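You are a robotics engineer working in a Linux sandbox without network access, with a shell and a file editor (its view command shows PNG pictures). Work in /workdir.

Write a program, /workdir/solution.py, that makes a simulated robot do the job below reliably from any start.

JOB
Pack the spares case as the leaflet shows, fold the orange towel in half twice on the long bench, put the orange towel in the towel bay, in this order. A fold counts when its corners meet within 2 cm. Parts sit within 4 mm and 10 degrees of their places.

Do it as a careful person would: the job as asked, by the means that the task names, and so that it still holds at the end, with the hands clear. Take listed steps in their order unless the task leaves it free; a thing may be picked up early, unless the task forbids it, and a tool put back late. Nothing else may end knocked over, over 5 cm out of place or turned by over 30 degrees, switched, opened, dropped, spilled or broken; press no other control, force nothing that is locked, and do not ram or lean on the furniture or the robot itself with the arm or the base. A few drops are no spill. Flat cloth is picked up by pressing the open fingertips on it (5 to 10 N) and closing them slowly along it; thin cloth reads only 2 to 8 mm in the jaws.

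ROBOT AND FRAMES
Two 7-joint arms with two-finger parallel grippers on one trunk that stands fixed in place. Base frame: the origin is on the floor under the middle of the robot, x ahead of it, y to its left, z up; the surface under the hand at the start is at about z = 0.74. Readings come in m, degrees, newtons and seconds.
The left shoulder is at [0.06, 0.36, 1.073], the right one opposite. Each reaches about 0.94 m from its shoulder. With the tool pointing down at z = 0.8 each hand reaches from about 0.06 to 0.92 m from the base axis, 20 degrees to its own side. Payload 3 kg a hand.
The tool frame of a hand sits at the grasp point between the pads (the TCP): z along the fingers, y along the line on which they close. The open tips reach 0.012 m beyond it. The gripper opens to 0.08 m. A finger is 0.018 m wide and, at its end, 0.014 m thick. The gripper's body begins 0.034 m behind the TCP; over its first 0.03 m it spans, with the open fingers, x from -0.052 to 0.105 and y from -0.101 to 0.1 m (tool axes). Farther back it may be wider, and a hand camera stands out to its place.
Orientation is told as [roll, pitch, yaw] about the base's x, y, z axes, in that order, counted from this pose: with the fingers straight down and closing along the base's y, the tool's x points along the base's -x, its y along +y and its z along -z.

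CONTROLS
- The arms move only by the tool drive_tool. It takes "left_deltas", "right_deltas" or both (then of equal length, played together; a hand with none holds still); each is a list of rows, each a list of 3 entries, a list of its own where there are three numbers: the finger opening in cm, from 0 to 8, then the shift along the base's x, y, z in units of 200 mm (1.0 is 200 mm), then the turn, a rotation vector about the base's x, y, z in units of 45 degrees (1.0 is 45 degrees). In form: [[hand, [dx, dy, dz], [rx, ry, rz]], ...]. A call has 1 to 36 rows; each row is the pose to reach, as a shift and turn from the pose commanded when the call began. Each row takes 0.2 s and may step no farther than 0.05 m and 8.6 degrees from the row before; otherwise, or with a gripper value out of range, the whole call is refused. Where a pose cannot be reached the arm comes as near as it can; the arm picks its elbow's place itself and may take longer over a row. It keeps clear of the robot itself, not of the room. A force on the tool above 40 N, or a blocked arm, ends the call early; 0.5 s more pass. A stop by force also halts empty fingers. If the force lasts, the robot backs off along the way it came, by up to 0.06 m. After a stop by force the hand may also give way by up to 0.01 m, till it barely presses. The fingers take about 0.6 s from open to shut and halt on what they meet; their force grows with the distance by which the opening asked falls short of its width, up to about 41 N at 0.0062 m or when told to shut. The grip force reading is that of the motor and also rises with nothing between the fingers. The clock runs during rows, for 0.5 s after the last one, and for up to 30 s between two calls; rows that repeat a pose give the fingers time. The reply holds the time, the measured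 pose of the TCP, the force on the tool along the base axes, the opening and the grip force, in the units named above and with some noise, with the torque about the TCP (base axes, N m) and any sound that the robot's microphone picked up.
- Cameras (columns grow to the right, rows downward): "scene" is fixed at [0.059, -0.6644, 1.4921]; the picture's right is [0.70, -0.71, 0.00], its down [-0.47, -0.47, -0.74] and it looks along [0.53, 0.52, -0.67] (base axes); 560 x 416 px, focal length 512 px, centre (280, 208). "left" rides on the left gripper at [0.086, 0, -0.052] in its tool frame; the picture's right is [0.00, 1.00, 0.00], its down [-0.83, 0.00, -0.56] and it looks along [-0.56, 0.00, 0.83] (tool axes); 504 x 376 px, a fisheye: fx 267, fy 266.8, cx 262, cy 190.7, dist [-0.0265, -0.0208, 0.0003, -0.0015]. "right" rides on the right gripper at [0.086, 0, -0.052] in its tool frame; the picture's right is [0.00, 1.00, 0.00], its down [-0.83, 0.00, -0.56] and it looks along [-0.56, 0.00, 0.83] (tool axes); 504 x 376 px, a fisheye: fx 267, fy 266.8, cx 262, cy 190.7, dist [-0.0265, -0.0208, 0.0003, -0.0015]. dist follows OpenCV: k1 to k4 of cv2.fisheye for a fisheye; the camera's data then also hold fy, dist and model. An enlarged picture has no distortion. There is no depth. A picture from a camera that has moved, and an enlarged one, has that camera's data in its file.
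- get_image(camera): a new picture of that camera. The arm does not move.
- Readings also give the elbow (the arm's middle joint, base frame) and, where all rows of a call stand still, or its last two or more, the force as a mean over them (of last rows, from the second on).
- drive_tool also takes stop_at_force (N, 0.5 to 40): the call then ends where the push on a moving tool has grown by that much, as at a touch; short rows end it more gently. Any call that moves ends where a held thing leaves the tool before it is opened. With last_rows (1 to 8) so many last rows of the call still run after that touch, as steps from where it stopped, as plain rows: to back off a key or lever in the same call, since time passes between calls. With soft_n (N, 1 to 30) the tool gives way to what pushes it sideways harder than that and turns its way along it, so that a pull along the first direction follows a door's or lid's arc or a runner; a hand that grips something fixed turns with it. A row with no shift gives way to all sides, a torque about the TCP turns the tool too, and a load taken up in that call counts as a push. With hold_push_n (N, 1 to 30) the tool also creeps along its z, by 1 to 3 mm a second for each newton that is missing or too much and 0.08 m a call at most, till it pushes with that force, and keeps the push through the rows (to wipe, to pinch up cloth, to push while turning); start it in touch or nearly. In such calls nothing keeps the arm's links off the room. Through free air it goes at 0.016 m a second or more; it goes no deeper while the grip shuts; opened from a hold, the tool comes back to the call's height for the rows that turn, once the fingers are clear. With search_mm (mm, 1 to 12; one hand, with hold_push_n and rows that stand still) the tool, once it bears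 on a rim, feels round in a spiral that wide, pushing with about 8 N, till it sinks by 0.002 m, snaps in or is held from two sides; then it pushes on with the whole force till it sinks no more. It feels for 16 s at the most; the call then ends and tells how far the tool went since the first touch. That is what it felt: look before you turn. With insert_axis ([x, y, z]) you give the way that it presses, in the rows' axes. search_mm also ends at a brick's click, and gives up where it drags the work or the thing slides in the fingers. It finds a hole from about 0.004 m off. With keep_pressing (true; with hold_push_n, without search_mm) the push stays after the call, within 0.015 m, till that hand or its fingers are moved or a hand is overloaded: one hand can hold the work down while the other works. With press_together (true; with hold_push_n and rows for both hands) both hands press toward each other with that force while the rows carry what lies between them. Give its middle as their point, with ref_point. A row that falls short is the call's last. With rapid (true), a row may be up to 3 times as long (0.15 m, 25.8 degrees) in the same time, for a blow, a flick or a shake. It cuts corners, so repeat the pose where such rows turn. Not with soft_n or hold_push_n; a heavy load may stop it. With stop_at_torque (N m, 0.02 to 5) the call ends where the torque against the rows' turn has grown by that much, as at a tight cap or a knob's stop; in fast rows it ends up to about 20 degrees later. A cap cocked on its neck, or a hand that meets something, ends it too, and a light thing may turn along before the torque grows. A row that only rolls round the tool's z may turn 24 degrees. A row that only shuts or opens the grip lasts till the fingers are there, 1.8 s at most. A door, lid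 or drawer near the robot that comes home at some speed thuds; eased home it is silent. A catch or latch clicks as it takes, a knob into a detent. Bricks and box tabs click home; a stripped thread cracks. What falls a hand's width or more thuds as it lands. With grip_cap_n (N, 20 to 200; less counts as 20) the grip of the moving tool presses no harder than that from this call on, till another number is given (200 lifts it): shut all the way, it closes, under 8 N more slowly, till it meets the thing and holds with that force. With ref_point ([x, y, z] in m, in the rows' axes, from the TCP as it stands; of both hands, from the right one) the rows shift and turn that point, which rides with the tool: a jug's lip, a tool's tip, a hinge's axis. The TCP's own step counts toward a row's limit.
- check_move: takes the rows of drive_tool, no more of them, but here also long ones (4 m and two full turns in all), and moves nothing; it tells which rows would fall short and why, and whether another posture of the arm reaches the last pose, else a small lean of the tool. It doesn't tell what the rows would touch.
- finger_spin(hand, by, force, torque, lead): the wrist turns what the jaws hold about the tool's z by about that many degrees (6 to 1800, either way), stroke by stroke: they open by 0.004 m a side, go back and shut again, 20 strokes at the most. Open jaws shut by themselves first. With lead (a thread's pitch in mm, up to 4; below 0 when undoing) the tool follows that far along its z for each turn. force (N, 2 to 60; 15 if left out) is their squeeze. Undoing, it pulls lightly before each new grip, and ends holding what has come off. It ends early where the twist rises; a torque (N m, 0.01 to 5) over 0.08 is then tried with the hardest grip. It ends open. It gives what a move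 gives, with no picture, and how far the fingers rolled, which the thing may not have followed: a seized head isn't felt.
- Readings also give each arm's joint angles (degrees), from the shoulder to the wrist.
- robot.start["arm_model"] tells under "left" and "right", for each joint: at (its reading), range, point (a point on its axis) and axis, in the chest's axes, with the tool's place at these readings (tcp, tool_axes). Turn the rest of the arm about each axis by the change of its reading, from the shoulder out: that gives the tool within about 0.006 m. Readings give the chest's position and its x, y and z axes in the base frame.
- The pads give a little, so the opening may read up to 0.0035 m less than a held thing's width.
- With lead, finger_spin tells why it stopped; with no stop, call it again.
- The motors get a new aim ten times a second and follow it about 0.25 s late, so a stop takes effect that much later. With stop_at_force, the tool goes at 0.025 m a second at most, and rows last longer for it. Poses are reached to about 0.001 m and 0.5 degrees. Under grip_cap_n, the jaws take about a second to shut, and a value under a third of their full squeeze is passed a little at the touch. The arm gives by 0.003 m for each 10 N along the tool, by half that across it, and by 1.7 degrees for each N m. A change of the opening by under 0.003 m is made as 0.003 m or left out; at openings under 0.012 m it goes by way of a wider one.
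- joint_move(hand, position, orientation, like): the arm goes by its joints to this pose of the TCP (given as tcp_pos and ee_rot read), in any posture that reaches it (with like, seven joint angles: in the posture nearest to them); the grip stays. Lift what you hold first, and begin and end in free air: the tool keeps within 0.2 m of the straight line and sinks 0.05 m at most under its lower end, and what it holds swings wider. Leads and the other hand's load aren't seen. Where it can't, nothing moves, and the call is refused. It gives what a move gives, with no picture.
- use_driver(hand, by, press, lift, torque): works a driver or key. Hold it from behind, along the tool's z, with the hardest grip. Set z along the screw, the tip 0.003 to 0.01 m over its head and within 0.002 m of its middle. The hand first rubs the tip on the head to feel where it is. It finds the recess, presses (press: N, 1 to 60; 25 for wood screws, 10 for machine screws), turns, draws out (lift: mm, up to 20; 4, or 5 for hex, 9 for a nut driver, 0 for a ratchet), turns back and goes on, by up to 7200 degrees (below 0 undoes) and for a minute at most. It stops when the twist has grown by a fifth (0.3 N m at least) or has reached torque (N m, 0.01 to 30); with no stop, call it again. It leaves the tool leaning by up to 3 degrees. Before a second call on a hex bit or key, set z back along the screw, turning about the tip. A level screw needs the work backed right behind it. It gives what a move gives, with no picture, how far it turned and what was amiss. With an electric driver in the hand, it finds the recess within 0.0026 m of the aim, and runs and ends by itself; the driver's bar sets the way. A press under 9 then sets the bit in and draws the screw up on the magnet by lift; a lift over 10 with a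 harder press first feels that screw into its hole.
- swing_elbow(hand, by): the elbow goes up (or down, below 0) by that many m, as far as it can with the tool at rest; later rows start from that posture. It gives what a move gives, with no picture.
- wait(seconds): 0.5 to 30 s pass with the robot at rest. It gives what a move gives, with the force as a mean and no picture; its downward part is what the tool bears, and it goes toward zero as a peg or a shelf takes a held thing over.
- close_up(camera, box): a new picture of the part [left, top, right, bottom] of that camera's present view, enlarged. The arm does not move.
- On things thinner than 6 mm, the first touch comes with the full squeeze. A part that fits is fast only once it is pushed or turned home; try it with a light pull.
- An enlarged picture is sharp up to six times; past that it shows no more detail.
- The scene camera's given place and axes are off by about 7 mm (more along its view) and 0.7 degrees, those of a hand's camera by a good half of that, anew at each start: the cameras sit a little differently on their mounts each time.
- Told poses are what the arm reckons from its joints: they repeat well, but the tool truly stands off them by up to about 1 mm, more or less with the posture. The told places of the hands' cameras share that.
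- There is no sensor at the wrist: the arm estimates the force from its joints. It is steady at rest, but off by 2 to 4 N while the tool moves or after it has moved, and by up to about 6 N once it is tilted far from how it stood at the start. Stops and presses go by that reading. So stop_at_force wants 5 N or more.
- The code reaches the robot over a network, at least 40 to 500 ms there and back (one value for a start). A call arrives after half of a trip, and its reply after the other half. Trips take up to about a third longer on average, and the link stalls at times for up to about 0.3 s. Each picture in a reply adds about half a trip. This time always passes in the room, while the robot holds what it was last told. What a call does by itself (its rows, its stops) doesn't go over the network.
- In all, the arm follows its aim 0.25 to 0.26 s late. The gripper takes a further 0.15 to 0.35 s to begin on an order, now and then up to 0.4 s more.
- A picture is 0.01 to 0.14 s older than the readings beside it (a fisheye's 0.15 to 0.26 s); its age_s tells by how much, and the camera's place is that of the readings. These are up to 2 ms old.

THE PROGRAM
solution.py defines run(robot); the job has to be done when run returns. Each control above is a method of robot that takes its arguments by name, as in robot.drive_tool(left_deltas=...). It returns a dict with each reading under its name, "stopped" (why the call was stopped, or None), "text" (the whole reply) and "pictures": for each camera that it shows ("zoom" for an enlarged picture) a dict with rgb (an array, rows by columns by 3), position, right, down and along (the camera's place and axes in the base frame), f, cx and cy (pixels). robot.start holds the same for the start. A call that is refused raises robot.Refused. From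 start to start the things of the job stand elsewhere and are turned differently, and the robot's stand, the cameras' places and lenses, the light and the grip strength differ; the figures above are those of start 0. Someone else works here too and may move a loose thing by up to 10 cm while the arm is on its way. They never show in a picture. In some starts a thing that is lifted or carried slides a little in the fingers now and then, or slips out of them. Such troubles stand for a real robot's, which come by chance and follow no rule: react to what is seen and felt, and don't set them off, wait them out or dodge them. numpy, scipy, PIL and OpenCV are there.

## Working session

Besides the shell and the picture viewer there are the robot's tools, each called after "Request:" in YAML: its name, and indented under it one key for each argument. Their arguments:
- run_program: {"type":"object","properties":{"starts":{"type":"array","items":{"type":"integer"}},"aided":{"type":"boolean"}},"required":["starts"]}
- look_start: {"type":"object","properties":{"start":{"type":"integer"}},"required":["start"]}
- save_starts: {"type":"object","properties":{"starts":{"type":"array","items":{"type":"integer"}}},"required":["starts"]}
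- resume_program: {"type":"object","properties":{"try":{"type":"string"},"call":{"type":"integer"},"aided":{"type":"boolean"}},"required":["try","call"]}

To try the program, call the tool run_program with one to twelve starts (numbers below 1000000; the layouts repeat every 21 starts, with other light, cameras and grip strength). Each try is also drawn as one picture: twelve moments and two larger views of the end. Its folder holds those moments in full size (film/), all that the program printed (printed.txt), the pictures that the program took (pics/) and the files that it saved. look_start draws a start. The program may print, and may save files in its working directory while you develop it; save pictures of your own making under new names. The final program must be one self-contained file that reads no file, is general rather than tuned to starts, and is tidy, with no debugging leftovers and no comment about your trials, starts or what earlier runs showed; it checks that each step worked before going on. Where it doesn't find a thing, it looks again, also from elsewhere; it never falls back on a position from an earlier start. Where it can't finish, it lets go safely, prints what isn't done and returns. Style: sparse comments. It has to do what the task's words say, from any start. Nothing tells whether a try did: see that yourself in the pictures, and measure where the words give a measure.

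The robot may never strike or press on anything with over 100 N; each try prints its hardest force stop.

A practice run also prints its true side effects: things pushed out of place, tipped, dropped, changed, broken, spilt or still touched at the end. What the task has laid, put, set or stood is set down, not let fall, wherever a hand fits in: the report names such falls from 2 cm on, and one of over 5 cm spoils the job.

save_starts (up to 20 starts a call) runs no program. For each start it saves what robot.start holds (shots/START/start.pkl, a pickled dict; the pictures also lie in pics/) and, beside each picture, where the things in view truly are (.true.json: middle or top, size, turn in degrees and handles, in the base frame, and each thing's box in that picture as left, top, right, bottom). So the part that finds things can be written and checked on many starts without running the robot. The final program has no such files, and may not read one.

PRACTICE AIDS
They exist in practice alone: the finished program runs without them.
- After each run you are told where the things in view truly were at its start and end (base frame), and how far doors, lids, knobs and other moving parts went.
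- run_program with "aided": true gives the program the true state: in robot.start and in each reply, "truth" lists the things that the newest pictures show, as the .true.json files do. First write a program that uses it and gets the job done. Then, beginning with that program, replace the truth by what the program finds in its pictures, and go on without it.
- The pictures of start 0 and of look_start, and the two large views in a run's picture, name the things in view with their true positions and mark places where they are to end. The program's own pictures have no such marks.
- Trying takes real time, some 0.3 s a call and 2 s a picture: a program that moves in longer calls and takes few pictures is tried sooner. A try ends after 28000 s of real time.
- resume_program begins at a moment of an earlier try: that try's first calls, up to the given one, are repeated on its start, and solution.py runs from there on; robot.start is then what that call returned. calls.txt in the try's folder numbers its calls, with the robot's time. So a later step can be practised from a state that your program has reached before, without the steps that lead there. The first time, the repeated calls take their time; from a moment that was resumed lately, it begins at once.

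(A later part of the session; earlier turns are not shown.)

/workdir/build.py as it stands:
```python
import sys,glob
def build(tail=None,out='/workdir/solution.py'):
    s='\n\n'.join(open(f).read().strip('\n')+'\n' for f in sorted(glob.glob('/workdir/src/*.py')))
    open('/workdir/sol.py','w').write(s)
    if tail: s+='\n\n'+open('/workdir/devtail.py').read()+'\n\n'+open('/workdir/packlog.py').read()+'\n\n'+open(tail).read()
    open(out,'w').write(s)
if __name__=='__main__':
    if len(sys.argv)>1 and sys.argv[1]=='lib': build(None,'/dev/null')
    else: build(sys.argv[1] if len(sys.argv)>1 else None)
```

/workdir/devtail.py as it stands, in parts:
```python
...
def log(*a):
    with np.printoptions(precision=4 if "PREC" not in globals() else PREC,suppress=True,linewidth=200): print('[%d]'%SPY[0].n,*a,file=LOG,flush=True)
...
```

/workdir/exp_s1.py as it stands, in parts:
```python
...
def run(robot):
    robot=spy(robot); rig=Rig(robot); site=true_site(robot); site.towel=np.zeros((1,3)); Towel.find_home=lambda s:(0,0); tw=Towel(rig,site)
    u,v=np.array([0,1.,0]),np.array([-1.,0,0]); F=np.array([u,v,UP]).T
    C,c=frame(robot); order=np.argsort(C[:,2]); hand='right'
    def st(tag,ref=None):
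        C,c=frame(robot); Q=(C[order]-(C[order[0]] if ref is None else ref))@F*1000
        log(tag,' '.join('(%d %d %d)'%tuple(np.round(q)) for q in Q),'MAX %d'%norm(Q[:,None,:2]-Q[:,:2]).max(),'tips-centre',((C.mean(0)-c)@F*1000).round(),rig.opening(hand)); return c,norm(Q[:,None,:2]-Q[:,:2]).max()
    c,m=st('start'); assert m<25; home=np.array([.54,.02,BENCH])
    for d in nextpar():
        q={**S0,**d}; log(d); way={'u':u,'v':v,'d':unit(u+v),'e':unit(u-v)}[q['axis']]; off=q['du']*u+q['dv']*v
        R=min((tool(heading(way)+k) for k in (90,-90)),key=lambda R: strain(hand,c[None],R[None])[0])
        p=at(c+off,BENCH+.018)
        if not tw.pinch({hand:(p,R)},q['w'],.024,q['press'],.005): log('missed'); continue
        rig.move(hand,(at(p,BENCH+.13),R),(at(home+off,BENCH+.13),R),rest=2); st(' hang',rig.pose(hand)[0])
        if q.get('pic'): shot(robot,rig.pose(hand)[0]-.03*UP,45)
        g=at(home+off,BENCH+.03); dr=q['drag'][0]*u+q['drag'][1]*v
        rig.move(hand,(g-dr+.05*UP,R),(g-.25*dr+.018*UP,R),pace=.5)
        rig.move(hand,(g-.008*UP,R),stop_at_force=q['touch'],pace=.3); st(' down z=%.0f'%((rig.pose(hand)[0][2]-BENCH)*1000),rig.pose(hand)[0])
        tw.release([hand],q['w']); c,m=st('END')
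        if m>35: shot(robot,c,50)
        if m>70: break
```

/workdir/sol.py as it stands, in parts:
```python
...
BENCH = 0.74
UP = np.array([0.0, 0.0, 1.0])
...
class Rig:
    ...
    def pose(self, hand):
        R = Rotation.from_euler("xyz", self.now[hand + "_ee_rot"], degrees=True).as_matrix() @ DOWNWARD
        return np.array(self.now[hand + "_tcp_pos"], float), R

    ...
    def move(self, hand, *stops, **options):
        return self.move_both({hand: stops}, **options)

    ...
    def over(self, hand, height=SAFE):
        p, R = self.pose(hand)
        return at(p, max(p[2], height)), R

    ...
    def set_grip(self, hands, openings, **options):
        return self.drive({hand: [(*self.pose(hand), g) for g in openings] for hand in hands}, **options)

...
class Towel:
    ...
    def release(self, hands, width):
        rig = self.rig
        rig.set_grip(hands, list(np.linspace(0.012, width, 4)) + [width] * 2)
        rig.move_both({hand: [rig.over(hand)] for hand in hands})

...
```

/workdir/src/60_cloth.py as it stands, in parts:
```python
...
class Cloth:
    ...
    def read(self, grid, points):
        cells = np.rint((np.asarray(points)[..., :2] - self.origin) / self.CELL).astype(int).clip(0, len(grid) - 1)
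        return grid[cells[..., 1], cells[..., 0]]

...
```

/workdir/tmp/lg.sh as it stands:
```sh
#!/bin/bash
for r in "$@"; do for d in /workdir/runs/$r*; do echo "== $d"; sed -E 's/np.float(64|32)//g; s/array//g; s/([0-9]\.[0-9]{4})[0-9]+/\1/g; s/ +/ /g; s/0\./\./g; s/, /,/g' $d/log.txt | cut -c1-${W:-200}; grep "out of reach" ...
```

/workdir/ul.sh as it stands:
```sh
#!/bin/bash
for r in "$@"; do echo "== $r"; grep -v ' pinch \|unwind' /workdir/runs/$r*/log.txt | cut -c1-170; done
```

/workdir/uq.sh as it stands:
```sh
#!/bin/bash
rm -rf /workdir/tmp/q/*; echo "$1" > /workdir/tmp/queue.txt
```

View /workdir/tmp/o1.png

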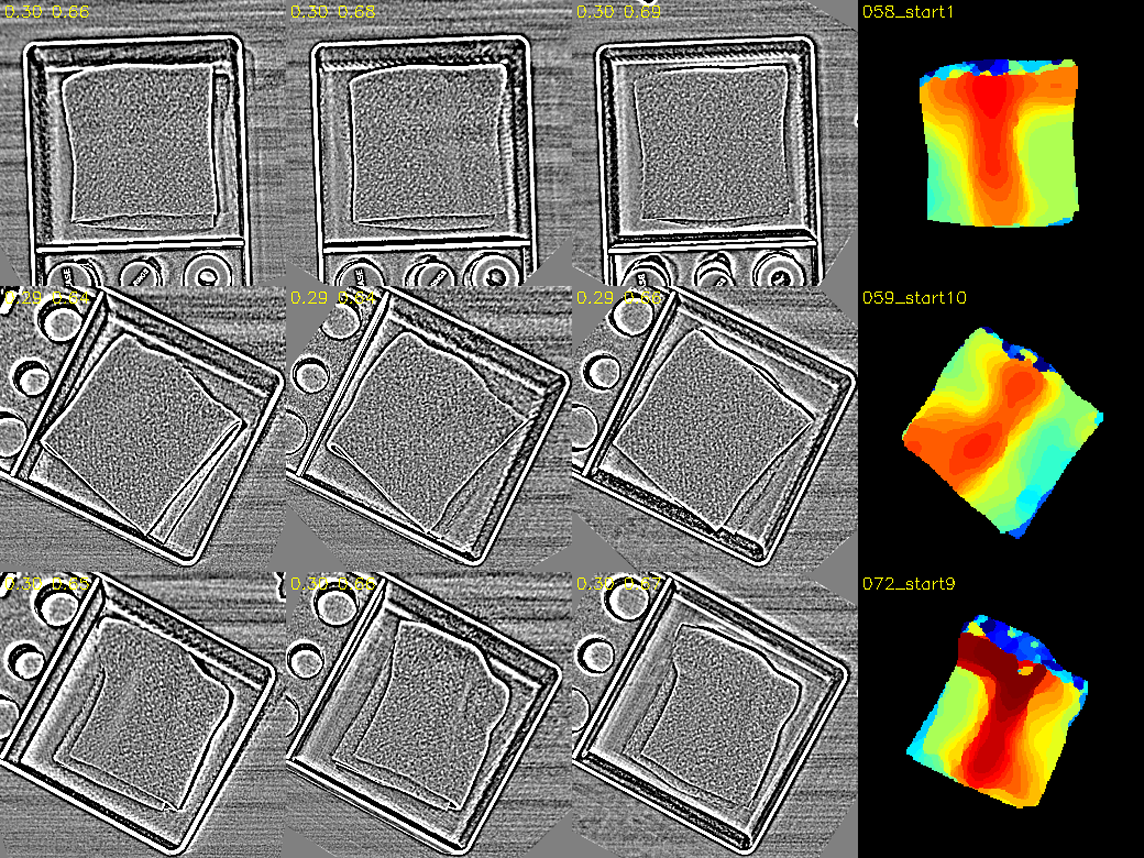

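View /workdir/tmp/o.png

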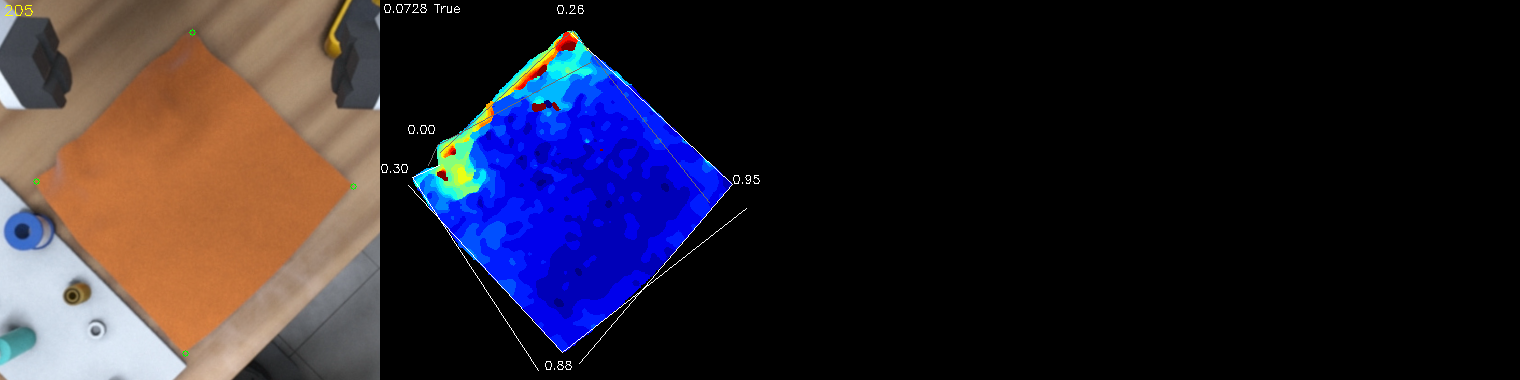

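```bash
cd /workdir && python3 - <<'EOF'
s=open('exp_s1.py').read()
s=s.replace('''        rig.move(hand,(g-dr+.05*UP,R),(g-.25*dr+.018*UP,R),pace=.5)
        rig.move(hand,(g-.008*UP,R),stop_at_force=q['touch'],pace=.3); st(' down z=%.0f'%((rig.pose(hand)[0][2]-BENCH)*1000),rig.pose(hand)[0])
        tw.release([hand],q['w']); c,m=st('END')
''','''        rig.move(hand,(g-dr+.042*UP,R),(g+.01*UP,R),pace=.4); st(' down z=%.0f'%((rig.pose(hand)[0][2]-BENCH)*1000),rig.pose(hand)[0])
        if q['go']:
            rig.set_grip([hand],np.r_[[0]*4,np.arange(.022,.08,.008),.08,.08],hold_push_n=q['go']); log('   z',(rig.pose(hand)[0][2]-BENCH)*1000); rig.move(hand,rig.over(hand))
        else: tw.release([hand],q['w'])
        c,m=st('END')
''').replace("'tips-centre'","'size',(np.array(robot.T['orange towel']['size'])*1000).round(),'tips-centre'")
open('exp_s1.py','w').write(s)
EOF
./uq.sh "[[dict(drag=(-.024,0),go=5),dict(drag=(-.024,0),go=5),dict(drag=(-.024,0),go=8),dict(drag=(-.024,0),go=3),dict(drag=(-.024,0),go=0)]]"; python3 build.py exp_s1.py
```

```text
(no output)
```

Request:
resume_program:
  try: "072_start9"
  call: 153
  aided: true

```text
start 9: the program crashed; ended at 360 s after 6 calls; force stops 0; side effects: none; picture: runs/075_start9/film.png
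truly, at the start (base frame, m): yellow spares case middle [0.558, -0.391, 0.755], turned 151.0 degrees; green grease pot middle [0.566, 0.243, 0.764], turned -78.0 degrees; orange seal pot middle [0.381, 0.262, 0.768], turned 109.0 degrees; blue line spool middle [0.468, 0.208, 0.758], turned 162.0 degrees; teal defog bottle middle [0.602, 0.368, 0.782], turned -58.0 degrees; marker beacon middle [0.501, 0.358, 0.779], turned -4.0 degrees; black valve stopper middle [0.367, 0.369, 0.763], turned -6.0 degrees; brass valve insert middle [0.429, 0.359, 0.76], turned 31.0 degrees; pink mouthpiece middle [0.636, 0.189, 0.751], turned -3.0 degrees; purple torch battery middle [0.614, 0.323, 0.78], turned -50.0 degrees; inflator nipple middle [0.319, 0.325, 0.748], turned 18.0 degrees; orange towel middle [0.592, 0.026, 0.762], its own corners [[0.563, -0.016, 0.743], [0.512, 0.073, 0.743], [0.547, 0.085, 0.785], [0.673, -0.084, 0.743]], 29% lying open; long bench top [0.699, -0.54, 0.74], turned -90.0 degrees; towel bay top [0.519, -0.463, 0.745], turned 151.0 degrees; spares board middle [0.498, 0.3, 0.748], turned -90.0 degrees
truly, at the end (base frame, m): yellow spares case middle [0.558, -0.391, 0.755], turned 151.0 degrees; green grease pot middle [0.566, 0.243, 0.764], turned -78.0 degrees; orange seal pot middle [0.381, 0.262, 0.768], turned 109.0 degrees; blue line spool middle [0.468, 0.208, 0.758], turned 162.0 degrees; teal defog bottle middle [0.602, 0.368, 0.782], turned -58.0 degrees; marker beacon middle [0.501, 0.358, 0.779], turned -4.0 degrees; black valve stopper middle [0.367, 0.369, 0.763], turned -6.0 degrees; brass valve insert middle [0.429, 0.359, 0.76], turned 31.0 degrees; pink mouthpiece middle [0.636, 0.189, 0.751], turned -3.0 degrees;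 purple torch battery middle [0.614, 0.323, 0.78], turned -50.0 degrees; inflator nipple middle [0.319, 0.325, 0.748], turned 18.0 degrees; orange towel middle [0.53, 0.082, 0.752], its own corners [[0.465, 0.153, 0.747], [0.469, 0.142, 0.743], [0.472, 0.142, 0.764], [0.466, 0.156, 0.755]], 28% lying open; long bench top [0.699, -0.54, 0.74], turned -90.0 degrees; towel bay top [0.519, -0.463, 0.745], turned 151.0 degrees; spares board middle [0.498, 0.3, 0.748], turned -90.0 degrees; spares leaflet middle [0.938, -0.09, 0.873], turned -83.0 degrees
Traceback (most recent call last):
  File "solution.py", line 2720, in run
    c,m=st('start'); assert m<25; home=np.array([.54,.02,BENCH])
        ~~^^^^^^^^^
  File "solution.py", line 2719, in st
    log(tag,' '.join('(%d %d %d)'%tuple(np.round(q)) for q in Q),'MAX %d'%norm(Q[:,None,:2]-Q[:,:2]).max(),'size',(np.array(robot.T['orange towel']['size'])*1000).round(),'tips-centre',((C.mean(0)-c)@F*1000).round(),rig.opening(hand)); return c,norm(Q[:,None,:2]-Q[:,:2]).max()
                                                                                                                            ~~~~~~~~~~~~~~~~~~~~~~~^^^^^^^^
KeyError: 'size'
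```

```bash
cd /workdir; ./ul.sh 075
```

```text
== 075
```

```bash
cd /workdir && cat exp_s1.py && cat uq.sh ul.sh lg.sh && wc -l src/*.py
```

```text
exec(open('/workdir/exp_u.py').read().split('class Strip')[0])
S0=dict(axis='u',du=0,dv=0,w=.08,press=10,drag=(0,0),touch=6,go=0,roll=0)
def frame(robot):
    C=cs(robot); T=robot.T['orange towel']; return C,np.array(T['centre'])
def run(robot):
    robot=spy(robot); rig=Rig(robot); site=true_site(robot); site.towel=np.zeros((1,3)); Towel.find_home=lambda s:(0,0); tw=Towel(rig,site)
    u,v=np.array([0,1.,0]),np.array([-1.,0,0]); F=np.array([u,v,UP]).T
    C,c=frame(robot); order=np.argsort(C[:,2]); hand='right'
    def st(tag,ref=None):
        C,c=frame(robot); Q=(C[order]-(C[order[0]] if ref is None else ref))@F*1000
        log(tag,' '.join('(%d %d %d)'%tuple(np.round(q)) for q in Q),'MAX %d'%norm(Q[:,None,:2]-Q[:,:2]).max(),'size',(np.array(robot.T['orange towel']['size'])*1000).round(),'tips-centre',((C.mean(0)-c)@F*1000).round(),rig.opening(hand)); return c,norm(Q[:,None,:2]-Q[:,:2]).max()
    c,m=st('start'); assert m<25; home=np.array([.54,.02,BENCH])
    for d in nextpar():
        q={**S0,**d}; log(d); way={'u':u,'v':v,'d':unit(u+v),'e':unit(u-v)}[q['axis']]; off=q['du']*u+q['dv']*v
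        R=min((tool(heading(way)+k) for k in (90,-90)),key=lambda R: strain(hand,c[None],R[None])[0])
        p=at(c+off,BENCH+.018)
        if not tw.pinch({hand:(p,R)},q['w'],.024,q['press'],.005): log('missed'); continue
        rig.move(hand,(at(p,BENCH+.13),R),(at(home+off,BENCH+.13),R),rest=2); st(' hang',rig.pose(hand)[0])
        if q.get('pic'): shot(robot,rig.pose(hand)[0]-.03*UP,45)
        g=at(home+off,BENCH+.03); dr=q['drag'][0]*u+q['drag'][1]*v
        rig.move(hand,(g-dr+.042*UP,R),(g+.01*UP,R),pace=.4); st(' down z=%.0f'%((rig.pose(hand)[0][2]-BENCH)*1000),rig.pose(hand)[0])
        if q['go']:
            rig.set_grip([hand],np.r_[[0]*4,np.arange(.022,.08,.008),.08,.08],hold_push_n=q['go']); log('   z',(rig.pose(hand)[0][2]-BENCH)*1000); rig.move(hand,rig.over(hand))
        else: tw.release([hand],q['w'])
        c,m=st('END')
        if m>35: shot(robot,c,50)
        if m>70: break
#!/bin/bash
rm -rf /workdir/tmp/q/*; echo "$1" > /workdir/tmp/queue.txt
#!/bin/bash
for r in "$@"; do echo "== $r"; grep -v ' pinch \|unwind' /workdir/runs/$r*/log.txt | cut -c1-170; done
#!/bin/bash
# compact log: lg.sh run [from] [to]
sed -e 's/c\[[^]]*\] //; s/ odds 0.00//; s/ sup [0-9.]* |/ |/; s/  */ /g; s/\[ /[/g; s/ \]/]/g' /workdir/runs/$1/log.txt | awk -v a=${2:-0} -v b=${3:-99999} '{n=substr($1,2)+0; if(n>=a&&n<=b) print}' | cut -c1-150
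   441 src/00_core.py
    87 src/10_edges.py
    40 src/12_colours.py
    57 src/15_calibrate.py
   205 src/20_shapes.py
    72 src/30_site.py
   195 src/35_survey.py
   261 src/40_finding.py
   217 src/50_planning.py
   325 src/55_packing.py
   149 src/60_cloth.py
   454 src/70_towel.py
    49 src/90_job.py
  2552 total
```

```bash
cd /workdir && cat src/70_towel.py
```

```text
# ---------------------------------------------------------------- handling the towel

class Nip(NamedTuple):
    """How an edge is gathered into the jaws, and how far beyond them it falls when they open."""
    opening: float
    inset: float
    roll: float
    dip: float
    press: float
    least: float
    height: float
    throw: float

    def arc(self, edge, goal, way, R, roll):
        """Tool poses: open on the edge, shut, seven on the way over, and open again."""
        t = np.linspace(0, 1, 7)[:, None]
        spot = at(edge + self.inset * way, BENCH + 0.018)
        shut = spot + (self.opening / 2 - 0.005) * way
        start, end = shut + 0.012 * way + 0.027 * UP, at(goal - self.throw * way, BENCH + self.height)
        over = start + (0.3 - 0.3 * np.cos(np.pi * t) + 0.4 * t) * (end - start) + 0.062 * np.sin(np.pi * t) * UP
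        rolls = np.r_[self.roll, self.roll + self.dip, np.linspace(self.roll, roll, 7), roll]
        return (np.r_[[spot, shut], over, [end + 0.019 * way + 0.0105 * UP]],
                turn(np.radians(rolls)[:, None] * np.cross(UP, way)) @ R)


ONE_LAYER = Nip(opening=0.05, inset=0.022, roll=-3, dip=-5, press=8, least=0.002, height=0.036, throw=0.039)
TWO_LAYERS = Nip(opening=0.06, inset=0.025, roll=-8, dip=-11, press=12, least=0.0055, height=0.044, throw=0.0345)


class Towel:
    """Spreads the towel, folds it twice and stows it.

    In the second fold the outer layer has the longer way round, by LAG. The first fold is made askew by half
    of that, so that the four tips end up as close together as they can.
    """
    EDGE, INSET, LAYER, LAG = 0.275, 0.02, 0.006, 0.022

    def __init__(self, rig, site):
        self.rig, self.site, self.place = rig, site, site.towel.mean(0)
        self.obstacles = site.obstacles()
        self.missed = []
        self.open_side = self.open_end = None
        self.home, self.line = self.find_home()

    def look(self, layers=1):
        rig, reach = self.rig, {1: 0.24, 2: 0.2, 4: 0.15}[layers]
        for _ in range(3):
            middle, plans = at(self.place, BENCH), []
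            for hand in SIDE:
                yaw = heading(middle - SHOULDER[hand])
                eyes = middle + np.array([[-0.13, -0.07, 0], [-0.13, 0.07, 0], [-0.03, 0, 0]]) @ spin(yaw).T
                eyes[:, 2] += 0.13 + 1.1 * reach
                plans.append((max(viewpoint(hand, eye, middle, yaw)[1] for eye in eyes) + 0.05 * SIDE[hand], hand, eyes))
            _, hand, eyes = min(plans, key=lambda plan: plan[0])
            rig.park(OTHER[hand])
            views = []
            for eye in eyes:
                rig.face(hand, eye, middle)
                views.append(rig.look(hand, middle, reach))
            cloth = Cloth(views, middle, 0.7 * layers * self.LAYER)
            self.place = cloth.centre
            if cloth.whole:
                break
            reach = 0.27
        return cloth

    def cost(self, hand, p, R, opening):
        """For stacks of poses: the strain, or more than 1 where the hand would touch something."""
        gap = hand_gaps(p, R, opening, self.obstacles).min(1)
        return np.maximum(strain(hand, p, R), 1 + (0.006 - gap) / 0.02)

    def pinch_pose(self, hand, spot, yaws, width, pitches=(0, -8, 8, 16)):
        """The easiest way to set a hand on a spot, with its cost."""
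        options = list(itertools.product(yaws, pitches))
        R = np.array([tool(*option) for option in options])
        p = at(spot, BENCH + self.LAYER) - TIP * R[..., 2]
        cost = self.cost(hand, p, R, width)
        best = np.argmin(np.maximum(cost, 0.5) + [0.006 * abs(pitch - pitches[0]) for _, pitch in options])
        return (p[best], R[best]), cost[best]

    def pinch_poses(self, holds, width):
        """Poses for two hands at (spot, direction to the other hand) and whether the hands swap them, or None."""
        swap = 1 if holds[0][0][1] > holds[1][0][1] else -1
        chord = swap * (holds[0][0] - holds[1][0])
        pitches = (0, -8, 8, 16) if norm(chord) > 0.15 else (-8, -15)
        found = [self.pinch_pose(hand, spot, [heading(way)], width, pitches)
                 for hand, (spot, way) in zip(SIDE, holds[::swap])]
        poses, costs = zip(*found)
        if max(costs) < 0.9 and arms_apart(*poses) > 0.045 and abs(heading(chord) - 90) < 56 and norm(chord) > 0.12:
            return dict(zip(SIDE, poses)), swap
        return None

    def approach(self, poses, width, *heights):
        """Bring open hands down over their poses; whether they got there."""
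        rig = self.rig
        rig.park(*[hand for hand in SIDE if hand not in poses])
        if len(poses) > 1:
            rig.gather(poses, width)
        stops = {hand: [rig.over(hand), (at(p, SAFE), eased(hand, at(p, SAFE), R))] + [(p + z * UP, R) for z in heights]
                 for hand, (p, R) in poses.items()}
        stopped = rig.move_both(stops, width)
        if stopped:
            self.missed += [p for p, _ in poses.values()] * 3
            rig.park(*poses)
        return not stopped

    def lift(self, poses, width, least, by):
        """Lift the shut hands a little; unless each holds enough cloth, put it down again. Whether they hold it."""
        rig = self.rig
        starts = {hand: (rig.pose(hand)[0], R) for hand, (_, R) in poses.items()}
        rig.move_both({hand: [(p + by, R)] for hand, (p, R) in starts.items()}, grip=0, rest=2)
        empty = [hand for hand in poses if rig.opening(hand) < least]
        if empty:
            self.missed += [poses[hand][0] for hand in empty]
            rig.move_both({hand: [(p + self.LAYER * UP, R)] for hand, (p, R) in starts.items()})
            self.release(poses, width)
        return not empty

    def pinch(self, poses, width, thickness, press=7, least=0.002):
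        """Press the fingertips on the cloth, close them along it and lift; whether every hand holds it."""
        rig = self.rig
        if not self.approach(poses, width, thickness + 0.015):
            return False
        for hand, (p, R) in poses.items():
            for _ in range(3):
                rig.move(hand, (p - 0.015 * UP, R), stop_at_force=6, pace=0.3)
                if rig.pose(hand)[0][2] < p[2] + thickness:
                    break
        rig.set_grip(poses, np.r_[[width] * 3, np.arange(width, 0.016, -0.006), [0] * 4], hold_push_n=press)
        return self.lift(poses, width, least, 0.025 * UP)

    def release(self, hands, width):
        rig = self.rig
        rig.set_grip(hands, list(np.linspace(0.012, width, 4)) + [width] * 2)
        rig.move_both({hand: [rig.over(hand)] for hand in hands})

    def hold_poses(self, middle, line, span):
        """Both hands on a line, with their cameras outward."""
        poses = {}
        for hand, side in SIDE.items():
            p = middle + side * span / 2 * bearing(line)
            poses[hand] = p, eased(hand, p, tool(line + 90 + 90 * side, -10 * (span < 0.15)))
        return poses

    def lay_end(self, sense, span, width, length, run, hands=SIDE):
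        """Where the hands end, and the heading of their line, to lay a cloth of this size near its folding place."""
        spots, options = self.site.spots(), []
        shape = np.array([[x, y, 0] for x in np.linspace(-length - run, 0.025, 7)
                          for y in np.linspace(-width / 2, width / 2, 7)])
        slack = np.clip(-shape[:, 0] - length, 0, None) * 0.6
        for line in self.line + np.array([0, -12, 12]):
            way, load, apart = bearing(line - 90 * sense), 0, 1
            room = (self.site.room(spots[:, None] + shape @ spin(heading(way)).T) + slack).min(1)
            for back, rise, leans in ((0, 0.02, [0]), (length + run, length, [-12, 0, 20])):
                poses = {hand: (spots + rise * UP + SIDE[hand] * span / 2 * bearing(line) - back * way,
                                tool(line + 90 + 90 * SIDE[hand])) for hand in hands}
                for hand, (p, R) in poses.items():
                    load = np.maximum(load, np.min([strain(hand, p, leaning(hand, p, R, by)) for by in leans], axis=0))
                if span > 0.16:
                    apart = np.minimum(apart, arms_apart(*poses.values()))
            astray = norm(spots - (length / 2 - 0.01) * way - self.home) + 0.002 * abs(line - self.line)
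            score = (np.minimum(room, 0.01) - 0.3 * np.maximum(load - 0.8, 0) - 25 * np.maximum(0.06 - apart, 0) ** 2
                     - 0.25 * astray)
            for i in np.argsort(-score)[:30]:
                poses = self.hold_poses(spots[i] + 0.022 * UP, line, span)
                cost = max(self.cost(hand, poses[hand][0][None], poses[hand][1][None], 0.04)[0] for hand in hands)
                options.append((score[i] - (cost > 1), spots[i], line))
        return max(options, key=lambda option: option[0])[1:]

    def lay(self, sense, span):
        """Lift the cloth between both hands and draw it out on the bench, sideways to their line."""
        rig, drop, run = self.rig, 0.245, 0.05
        end, line = self.lay_end(sense, span, self.EDGE, drop, run)
        left, right = (rig.pose(hand)[0] for hand in SIDE)
        middle, line0, span0 = (left + right) / 2, heading(left - right), norm(left - right)
        way, top = bearing(line - 90 * sense), BENCH + drop + 0.045

        def through(stops, **options):
            poses = [self.hold_poses(*stop) for stop in stops]
            return rig.move_both({hand: [pose[hand] for pose in poses] for hand in SIDE}, **options)

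        start, lifted = at(end - (drop + run) * way, top), at(middle, BENCH + 0.205)
        stops = [(at(lifted + t * (start - lifted), top), line0 + t * (line - line0), span0) for t in np.linspace(0.2, 1, 5)]
        if not through([(lifted, line0, span0)] + stops, rest=2) and span > span0 + 0.004:
            through([(start, line, max(span - 0.015, span0)), (start, line, span)], stop_at_force=9, pace=0.4)
        span = norm(rig.pose("left")[0] - rig.pose("right")[0])
        stops = [(at(end - back * way, BENCH + height), line, span) for back, height in
                 ((0.295, 0.265), (0.245, 0.2), (0.167, 0.167), (-0.012, 0.042), (0, 0.022))]
        if through(stops, rest=2) and through(stops[-2:]):
            rig.move_both({hand: [(at(rig.pose(hand)[0], BENCH + 0.022), rig.pose(hand)[1])] for hand in SIDE},
                          stop_at_force=8)
        self.release(SIDE, 0.045)
        self.place = end - drop / 2 * way

    # Spreading

    def edge_holds(self, cloth):
        """Pairs of spots on one edge of the towel, most promising first, with the length of cloth between them."""
        def hold(corner, k):
            return corner.point + self.INSET * corner.ways[k] + 0.03 * corner.ways[1 - k], corner.ways[k]

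        plans = []
        for a, b in itertools.permutations([corner for corner in cloth.corners if corner.score > 0.12], 2):
            chord = b.point - a.point
            if 0.13 < norm(chord) < self.EDGE + 0.025:
                skew = max(angle(a.ways[0], chord), angle(b.ways[1], -chord))
                promise = np.sqrt(a.score * b.score) * (0.6 + norm(chord) / self.EDGE) / (1 + (skew / 50) ** 2)
                plans.append((promise, [hold(a, 0), hold(b, 1)], self.EDGE - 2 * self.INSET))
        for corner, k in itertools.product(cloth.corners, (0, 1)):
            length = min(corner.lengths[k], self.EDGE)
            if length > 0.135:
                end = corner.point + (length - 0.02) * corner.ways[k]
                end = cloth.outline[norm(cloth.outline - end).argmin()]
                along = unit(end - corner.point)
                spot = end + 0.03 * np.cross(UP, along) * (1 - 2 * k)
                holds = [hold(corner, k), (spot, -along)][::1 - 2 * k]
                plans.append((corner.score * length / self.EDGE, holds, 0))
        plans = [(promise * 0.5 ** sum(self.misses(spot) for spot, _ in holds), holds, span)
                 for promise, holds, span in plans]
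        return [plan[1:] for plan in sorted(plans, key=lambda plan: -plan[0]) if plan[0] > 0.12]

    def misses(self, spot):
        return sum(norm((spot - other)[:2]) < 0.015 for other in self.missed)

    def spread_by_edge(self, cloth):
        """Hang the towel from two spots on an edge and draw it out; whether there were such spots."""
        for holds, span in self.edge_holds(cloth):
            plan = self.pinch_poses(holds, 0.04)
            if plan:
                (poses, swap), spots = plan, [spot for spot, _ in holds]
                if self.pinch(poses, 0.04, max(cloth.read(cloth.height, spots).max(), 0) + 0.002):
                    self.lay(-swap, max(span, norm(spots[0] - spots[1])))
                return True
        return False

    def spread_by_tip(self, cloth):
        """Hang the towel from one point and draw it out, which bares the corner farthest from there."""
        rig, options = self.rig, []
        tips = [(corner.score, corner.point, corner.inward) for corner in cloth.corners]
        tips += [(0, point, unit(cloth.centre - point)) for point in cloth.outline[::25]]
        for (score, point, inward), hand in itertools.product(tips, SIDE):
            spot = point + 0.04 * inward
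            pose, cost = self.pinch_pose(hand, spot, heading(inward) + np.array([90, -90]), 0.045)
            worth = score + 3 * norm(point - cloth.centre) - max(cost, 0.5) - 5 * (cost > 0.9) - 0.4 * self.misses(spot)
            options.append((worth, hand, pose, inward))
        worth, hand, pose, inward = max(options, key=lambda option: option[0])
        if worth < -3:
            raise Trouble("the towel lies out of reach")
        if self.pinch({hand: pose}, 0.045, max(cloth.read(cloth.height, pose[0]), 0) + 0.012):
            end, line = self.lay_end(-1, 0, 0.2, 0.35, 0, [hand])
            way, yaw = bearing(line + 90), min(line, line - 180, key=lambda yaw: abs(wrap(yaw + 45 * SIDE[hand])))
            stops = [at(end - back * way, BENCH + height) for back, height in
                     ((0.2, 0.39), (0.35, 0.38), (0.29, 0.28), (0.14, 0.12), (-0.02, 0.045), (0, 0.024))]
            rig.move(hand, rig.over(hand), *[(p, eased(hand, p, tool(yaw))) for p in stops], rest=2)
            self.release([hand], 0.045)
            self.place = end - 0.17 * way

    def draw_out(self, cloth, tips=None):
        """One step toward a flat towel; by some tips, if these are known."""
        if tips is not None:
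            for corner in cloth.corners:
                corner.score = float(norm(tips - corner.point).min() < 0.03)
        if not self.spread_by_edge(cloth):
            self.spread_by_tip(cloth)

    def spread(self):
        """Returns the plan of the folds, once the towel lies flat where there is room for them."""
        for _ in range(16):
            cloth = self.look()
            corners, stray = cloth.quad()
            if stray < 0.012 and sides(corners).min() > 0.94 * self.EDGE:
                cost, plan = self.plan_folds(corners)
                if cost < 1.1 and self.site.room(corners).min() > -0.01:
                    return plan
            self.draw_out(cloth)
        raise Trouble("the towel does not come to lie flat")

    # Folding

    def best_arc(self, hand, nip, edge, goal, way, cameras):
        """The cost and the poses of the easiest way for a hand to turn an edge over."""
        options = list(itertools.product(cameras, (0, -11, -22), (30, 22)))
        p, R = map(np.array, zip(*[nip.arc(edge, goal, way, tool(heading(-camera), pitch), roll)
                                   for camera, pitch, roll in options]))
        # A straight wrist can bend on a little the other way.
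        load = np.minimum(strain(hand, p, R), 0.1 + strain(hand, p, leaning(hand, p, R, -20))).max(1)
        low = [0, 1, 2, -2, -1]
        gap = [hand_gaps(ps[low], Rs[low], nip.opening, self.obstacles).min() for ps, Rs in zip(p, R)]
        cost = np.maximum(load, 1 + (0.005 - np.array(gap)) / 0.03)
        rank = np.maximum(cost, 0.6) + [0.004 * -pitch + 0.02 * (30 - roll) for _, pitch, roll in options]
        best = np.argmin(rank + (cost > 1))
        return max(cost[best], min(rank[best], 1)), (p[best], R[best])

    def first_fold(self, tips, goals, open_end):
        """The cost and the arcs of laying an edge on the opposite one; both are given from left to right."""
        way = unit((goals - tips).sum(0))
        left, costs, arcs = np.cross(UP, way) * np.sign(way[0]), [], {}
        for (hand, side), tip, goal in zip(SIDE.items(), tips, goals):
            inset = -0.03 * side * left
            cost, arcs[hand] = self.best_arc(hand, ONE_LAYER, tip + inset, goal + inset + self.LAG / 2 * open_end,
                                             way, [side * left])
            costs.append(cost)
        return max(*costs, 1.3 - arms_apart(*arcs.values()).min() / 0.1), arcs

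    def second_fold(self, tip, goal, open_side):
        """The cost and the arc of laying one end of the strip on the other, given the corners on its open side."""
        way = unit(goal - tip)
        across = np.cross(UP, way) * np.sign(np.cross(UP, way) @ open_side)
        plans = [(*self.best_arc(hand, TWO_LAYERS, tip - 0.06 * across, goal - 0.06 * across - self.LAG / 2 * way,
                                 way, [across, -across]), hand) for hand in SIDE]
        cost, arc, hand = min(plans, key=lambda plan: plan[0])
        return cost, {hand: arc}

    def plan_folds(self, corners):
        """The cost of the best way to fold the flat towel; its first arcs, the tips that stay, and the open end."""
        plans = []
        for k in range(4):
            goals, tips = np.roll(corners, k, axis=0)[[[0, 1], [3, 2]]]
            if goals[0, 1] < goals[1, 1]:
                goals, tips = goals[::-1], tips[::-1]
            if abs(heading(goals[0] - goals[1]) - 90) < 56:
                for stay, move in (goals, goals[::-1]):
                    open_end = unit(stay - move)
                    first, arcs = self.first_fold(tips, goals, open_end)
                    second, _ = self.second_fold(move, stay + self.LAG / 2 * open_end, goals[0] - tips[0])
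                    plans.append((max(first, second) + 0.05 * min(first, second), (arcs, np.array([stay, move]))))
        return min(plans, key=lambda plan: plan[0])

    def find_home(self):
        """The best place for the flat towel, and the heading of its edges from right to left."""
        spots, options = self.site.spots(0.012), []
        for line in wrap(self.site.bench.yaw + np.array([180, 170, 190, 160, 200])):
            square = Slab([0, 0], line, [self.EDGE / 2] * 2)
            room = self.site.room(spots[:, None] + square.border(0, 0.03)).min(1)
            cost = 12 * np.maximum(0.035 - room, 0) + 3 * np.abs(spots[:, 0] - 0.54) + 0.003 * abs(line - 90)
            for i in np.argsort(cost + 0.5 * np.abs(spots[:, 1]))[:40:4]:
                corners = spots[i] + self.EDGE / np.sqrt(2) * np.array([bearing(line + 45 + 90 * k) for k in range(4)])
                options.append((cost[i], spots[i], line, corners))
        options = sorted(options, key=lambda option: option[0])[:24]
        return min(options, key=lambda option: 0.6 * option[0] + self.plan_folds(option[3])[0])[1:3]

    def turn_over(self, nip, arcs):
        """Gather an edge into the jaws, carry it over and let it fall forward; whether the jaws got hold of it."""
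        rig = self.rig
        poses = {hand: (p[0], R[0]) for hand, (p, R) in arcs.items()}
        if not self.approach(poses, nip.opening, 0.03, 0.012):
            return False
        # The hands follow as they close, so that the inner fingers stay where they are.
        openings = np.r_[[nip.opening] * 6, np.arange(nip.opening, 0.016, -0.006), [0] * 4]
        shares = np.minimum((nip.opening - np.r_[nip.opening, openings[:-1]]) / (nip.opening - 0.01), 1)
        rig.drive({hand: [(p[0] + 0.006 * UP + t * (p[1] - p[0]),
                           turn(min(1.25 * t, 1) ** 1.5 * turn_between(R[0], R[1])) @ R[0], g)
                          for t, g in zip(shares, openings)] for hand, (p, R) in arcs.items()}, hold_push_n=nip.press)
        if not self.lift(poses, nip.opening, nip.least, np.mean([p[2] - p[1] for p, _ in arcs.values()], axis=0)):
            return False
        rig.move_both({hand: list(zip(p[3:-1], R[3:-1])) for hand, (p, R) in arcs.items()}, rest=1)
        openings = np.r_[np.linspace(0.014, 0.05, 5), 0.05, 0.05]
        shares = np.r_[0, (openings[:-1] - 0.008) / 0.042]
        rig.drive({hand: [(p[-2] + t * (p[-1] - p[-2]), R[-1], g) for t, g in zip(shares, openings)]
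                   for hand, (p, R) in arcs.items()})
        rig.move_both({hand: [(p[-1] + 0.07 * UP, R[-1])] for hand, (p, R) in arcs.items()})
        return True

    def strip_tips(self, cloth, lower):
        """The corners on the strip's open side, and how far its upper tips lie off the lower ones; or None."""
        corners, stray = cloth.quad()
        lengths = np.sort(sides(corners))
        if stray > 0.014 or lengths[2] < 0.93 * self.EDGE or lengths[0] < 0.12 or lengths[1] > 0.155:
            return None
        ends = corners[norm(corners - lower[:, None]).argmin(1)]
        askew = norm(ends[0] - ends[1]) - norm(lower[0] - lower[1])
        beyond = [max((end - tip) @ self.open_side, 0)
                  - cloth.top_edge(end + 0.012 * along + 2 * self.LAYER * UP, -self.open_side, along)
                  for end, tip, along in zip(ends, lower, (-self.open_end, self.open_end))]
        return ends, askew * self.open_end + np.outer(beyond, self.open_side)

    def top_tip(self, cloth):
        """The corner of the twice folded towel where its tips lie, and the topmost tip; or None."""
        corners, stray = cloth.quad()
        if stray > 0.016 or sides(corners).min() < 0.115 or sides(corners).max() > 0.17:
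            return None
        k = np.argmax(corners @ (self.open_side + self.open_end))
        back, across = sorted(unit(corners[[k - 1, k - 3]] - corners[k]), key=lambda way: way @ self.open_end)
        top = corners[k] + 4 * self.LAYER * UP
        short = cloth.top_edge(top + 0.006 * across, back, across)
        return corners[k], corners[k] + short * back + cloth.top_edge(top + short * back, across, back) * across

    def spread_of(self, lower, top, offsets):
        """The widest gap between the four tips, from the lowest, the topmost and the offsets of the first fold."""
        tips = np.array([lower, lower + offsets[0], top, top + self.LAG * self.open_end - offsets[1]
                         + 2 * (offsets[1] @ self.open_side) * self.open_side])
        return norm(tips - tips[:, None]).max()

    def fold_twice(self, tolerance):
        """Returns the picture of the folded towel, or None if the folds did not come off."""
        arcs, lower = self.spread()
        self.open_end = unit(lower[0] - lower[1])
        self.open_side = np.cross(UP, self.open_end) * np.sign(np.cross(UP, self.open_end) @ (lower[0] - self.place))
        if not self.turn_over(ONE_LAYER, arcs):
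            return None
        self.place = lower.mean(0) - self.EDGE / 4 * self.open_side
        for _ in range(3):
            cloth = self.look(2)
            found = self.strip_tips(cloth, lower)
            if not found or norm(found[1]).max() > tolerance:
                return self.draw_out(cloth, lower)
            ends, offsets = found
            cost, arcs = self.second_fold(*ends[::-1], self.open_side)
            if cost < 1.1 and self.turn_over(TWO_LAYERS, arcs):
                break
        self.place = ends[0] - self.EDGE / 4 * (self.open_side + self.open_end)
        cloth = self.look(4)
        found = self.top_tip(cloth)
        if not found or self.spread_of(lower[0], found[1], offsets) > tolerance:
            return self.draw_out(cloth, ends[:1])
        return cloth

    # Stowing

    def stow(self, corners):
        """Carry the folded towel by a pinch in its middle."""
        rig, case, plans = self.rig, self.site.case, []
        middle, bay = corners.mean(0), case.world(BAY)
        for hand, k in itertools.product(SIDE, range(4)):
            (p, R), cost = self.pinch_pose(hand, middle, [heading(corners[k] - corners[k - 1])], 0.08)
            for yaw in case.yaw + np.arange(0, 360, 90):
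                goal = at(bay, FLOOR + 4 * self.LAYER + TIP)
                held = eased(hand, goal, tool(yaw, angle(R[:, 2], -UP) * np.sign(R[2, 0])))
                load = max(cost, self.cost(hand, goal[None], held[None], 0.08)[0], 0.4) + angle(held[:, 2], R[:, 2]) / 100
                plans.append((load + rows_needed(hand, (p, R), (goal, held)) / 300, hand, (p, R), goal, held))
        load, hand, pose, goal, held = min(plans, key=lambda plan: plan[0])
        if not self.pinch({hand: pose}, 0.08, 4 * self.LAYER, 10, 0.012):
            return
        rig.go({hand: [rig.over(hand), (at(goal, SAFE), held), (goal + 0.03 * UP, held)]}, pace=0.6)
        rig.move(hand, (goal - 0.006 * UP, held), stop_at_force=6, pace=0.3)
        self.release([hand], 0.08)
        change = spin(yaw_and_tilt(held)[0] - yaw_and_tilt(pose[1])[0])
        self.place, self.open_side, self.open_end = bay, change @ self.open_side, change @ self.open_end

    def in_bay(self, cloth):
        return (np.abs(self.site.case.local(cloth.outline) - BAY)[:, :2] < [0.096, 0.092]).all()

    def put_away(self, cloth):
        """Whether the folded towel has come to lie in its bay, still folded."""
        self.obstacles = self.site.obstacles()
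        for _ in range(4):
            self.stow(cloth.quad()[0])
            cloth = self.look(4)
            found = self.top_tip(cloth)
            if not found or norm(found[1] - found[0]) > 0.021:
                return False
            if self.in_bay(cloth):
                return True
        return False
```

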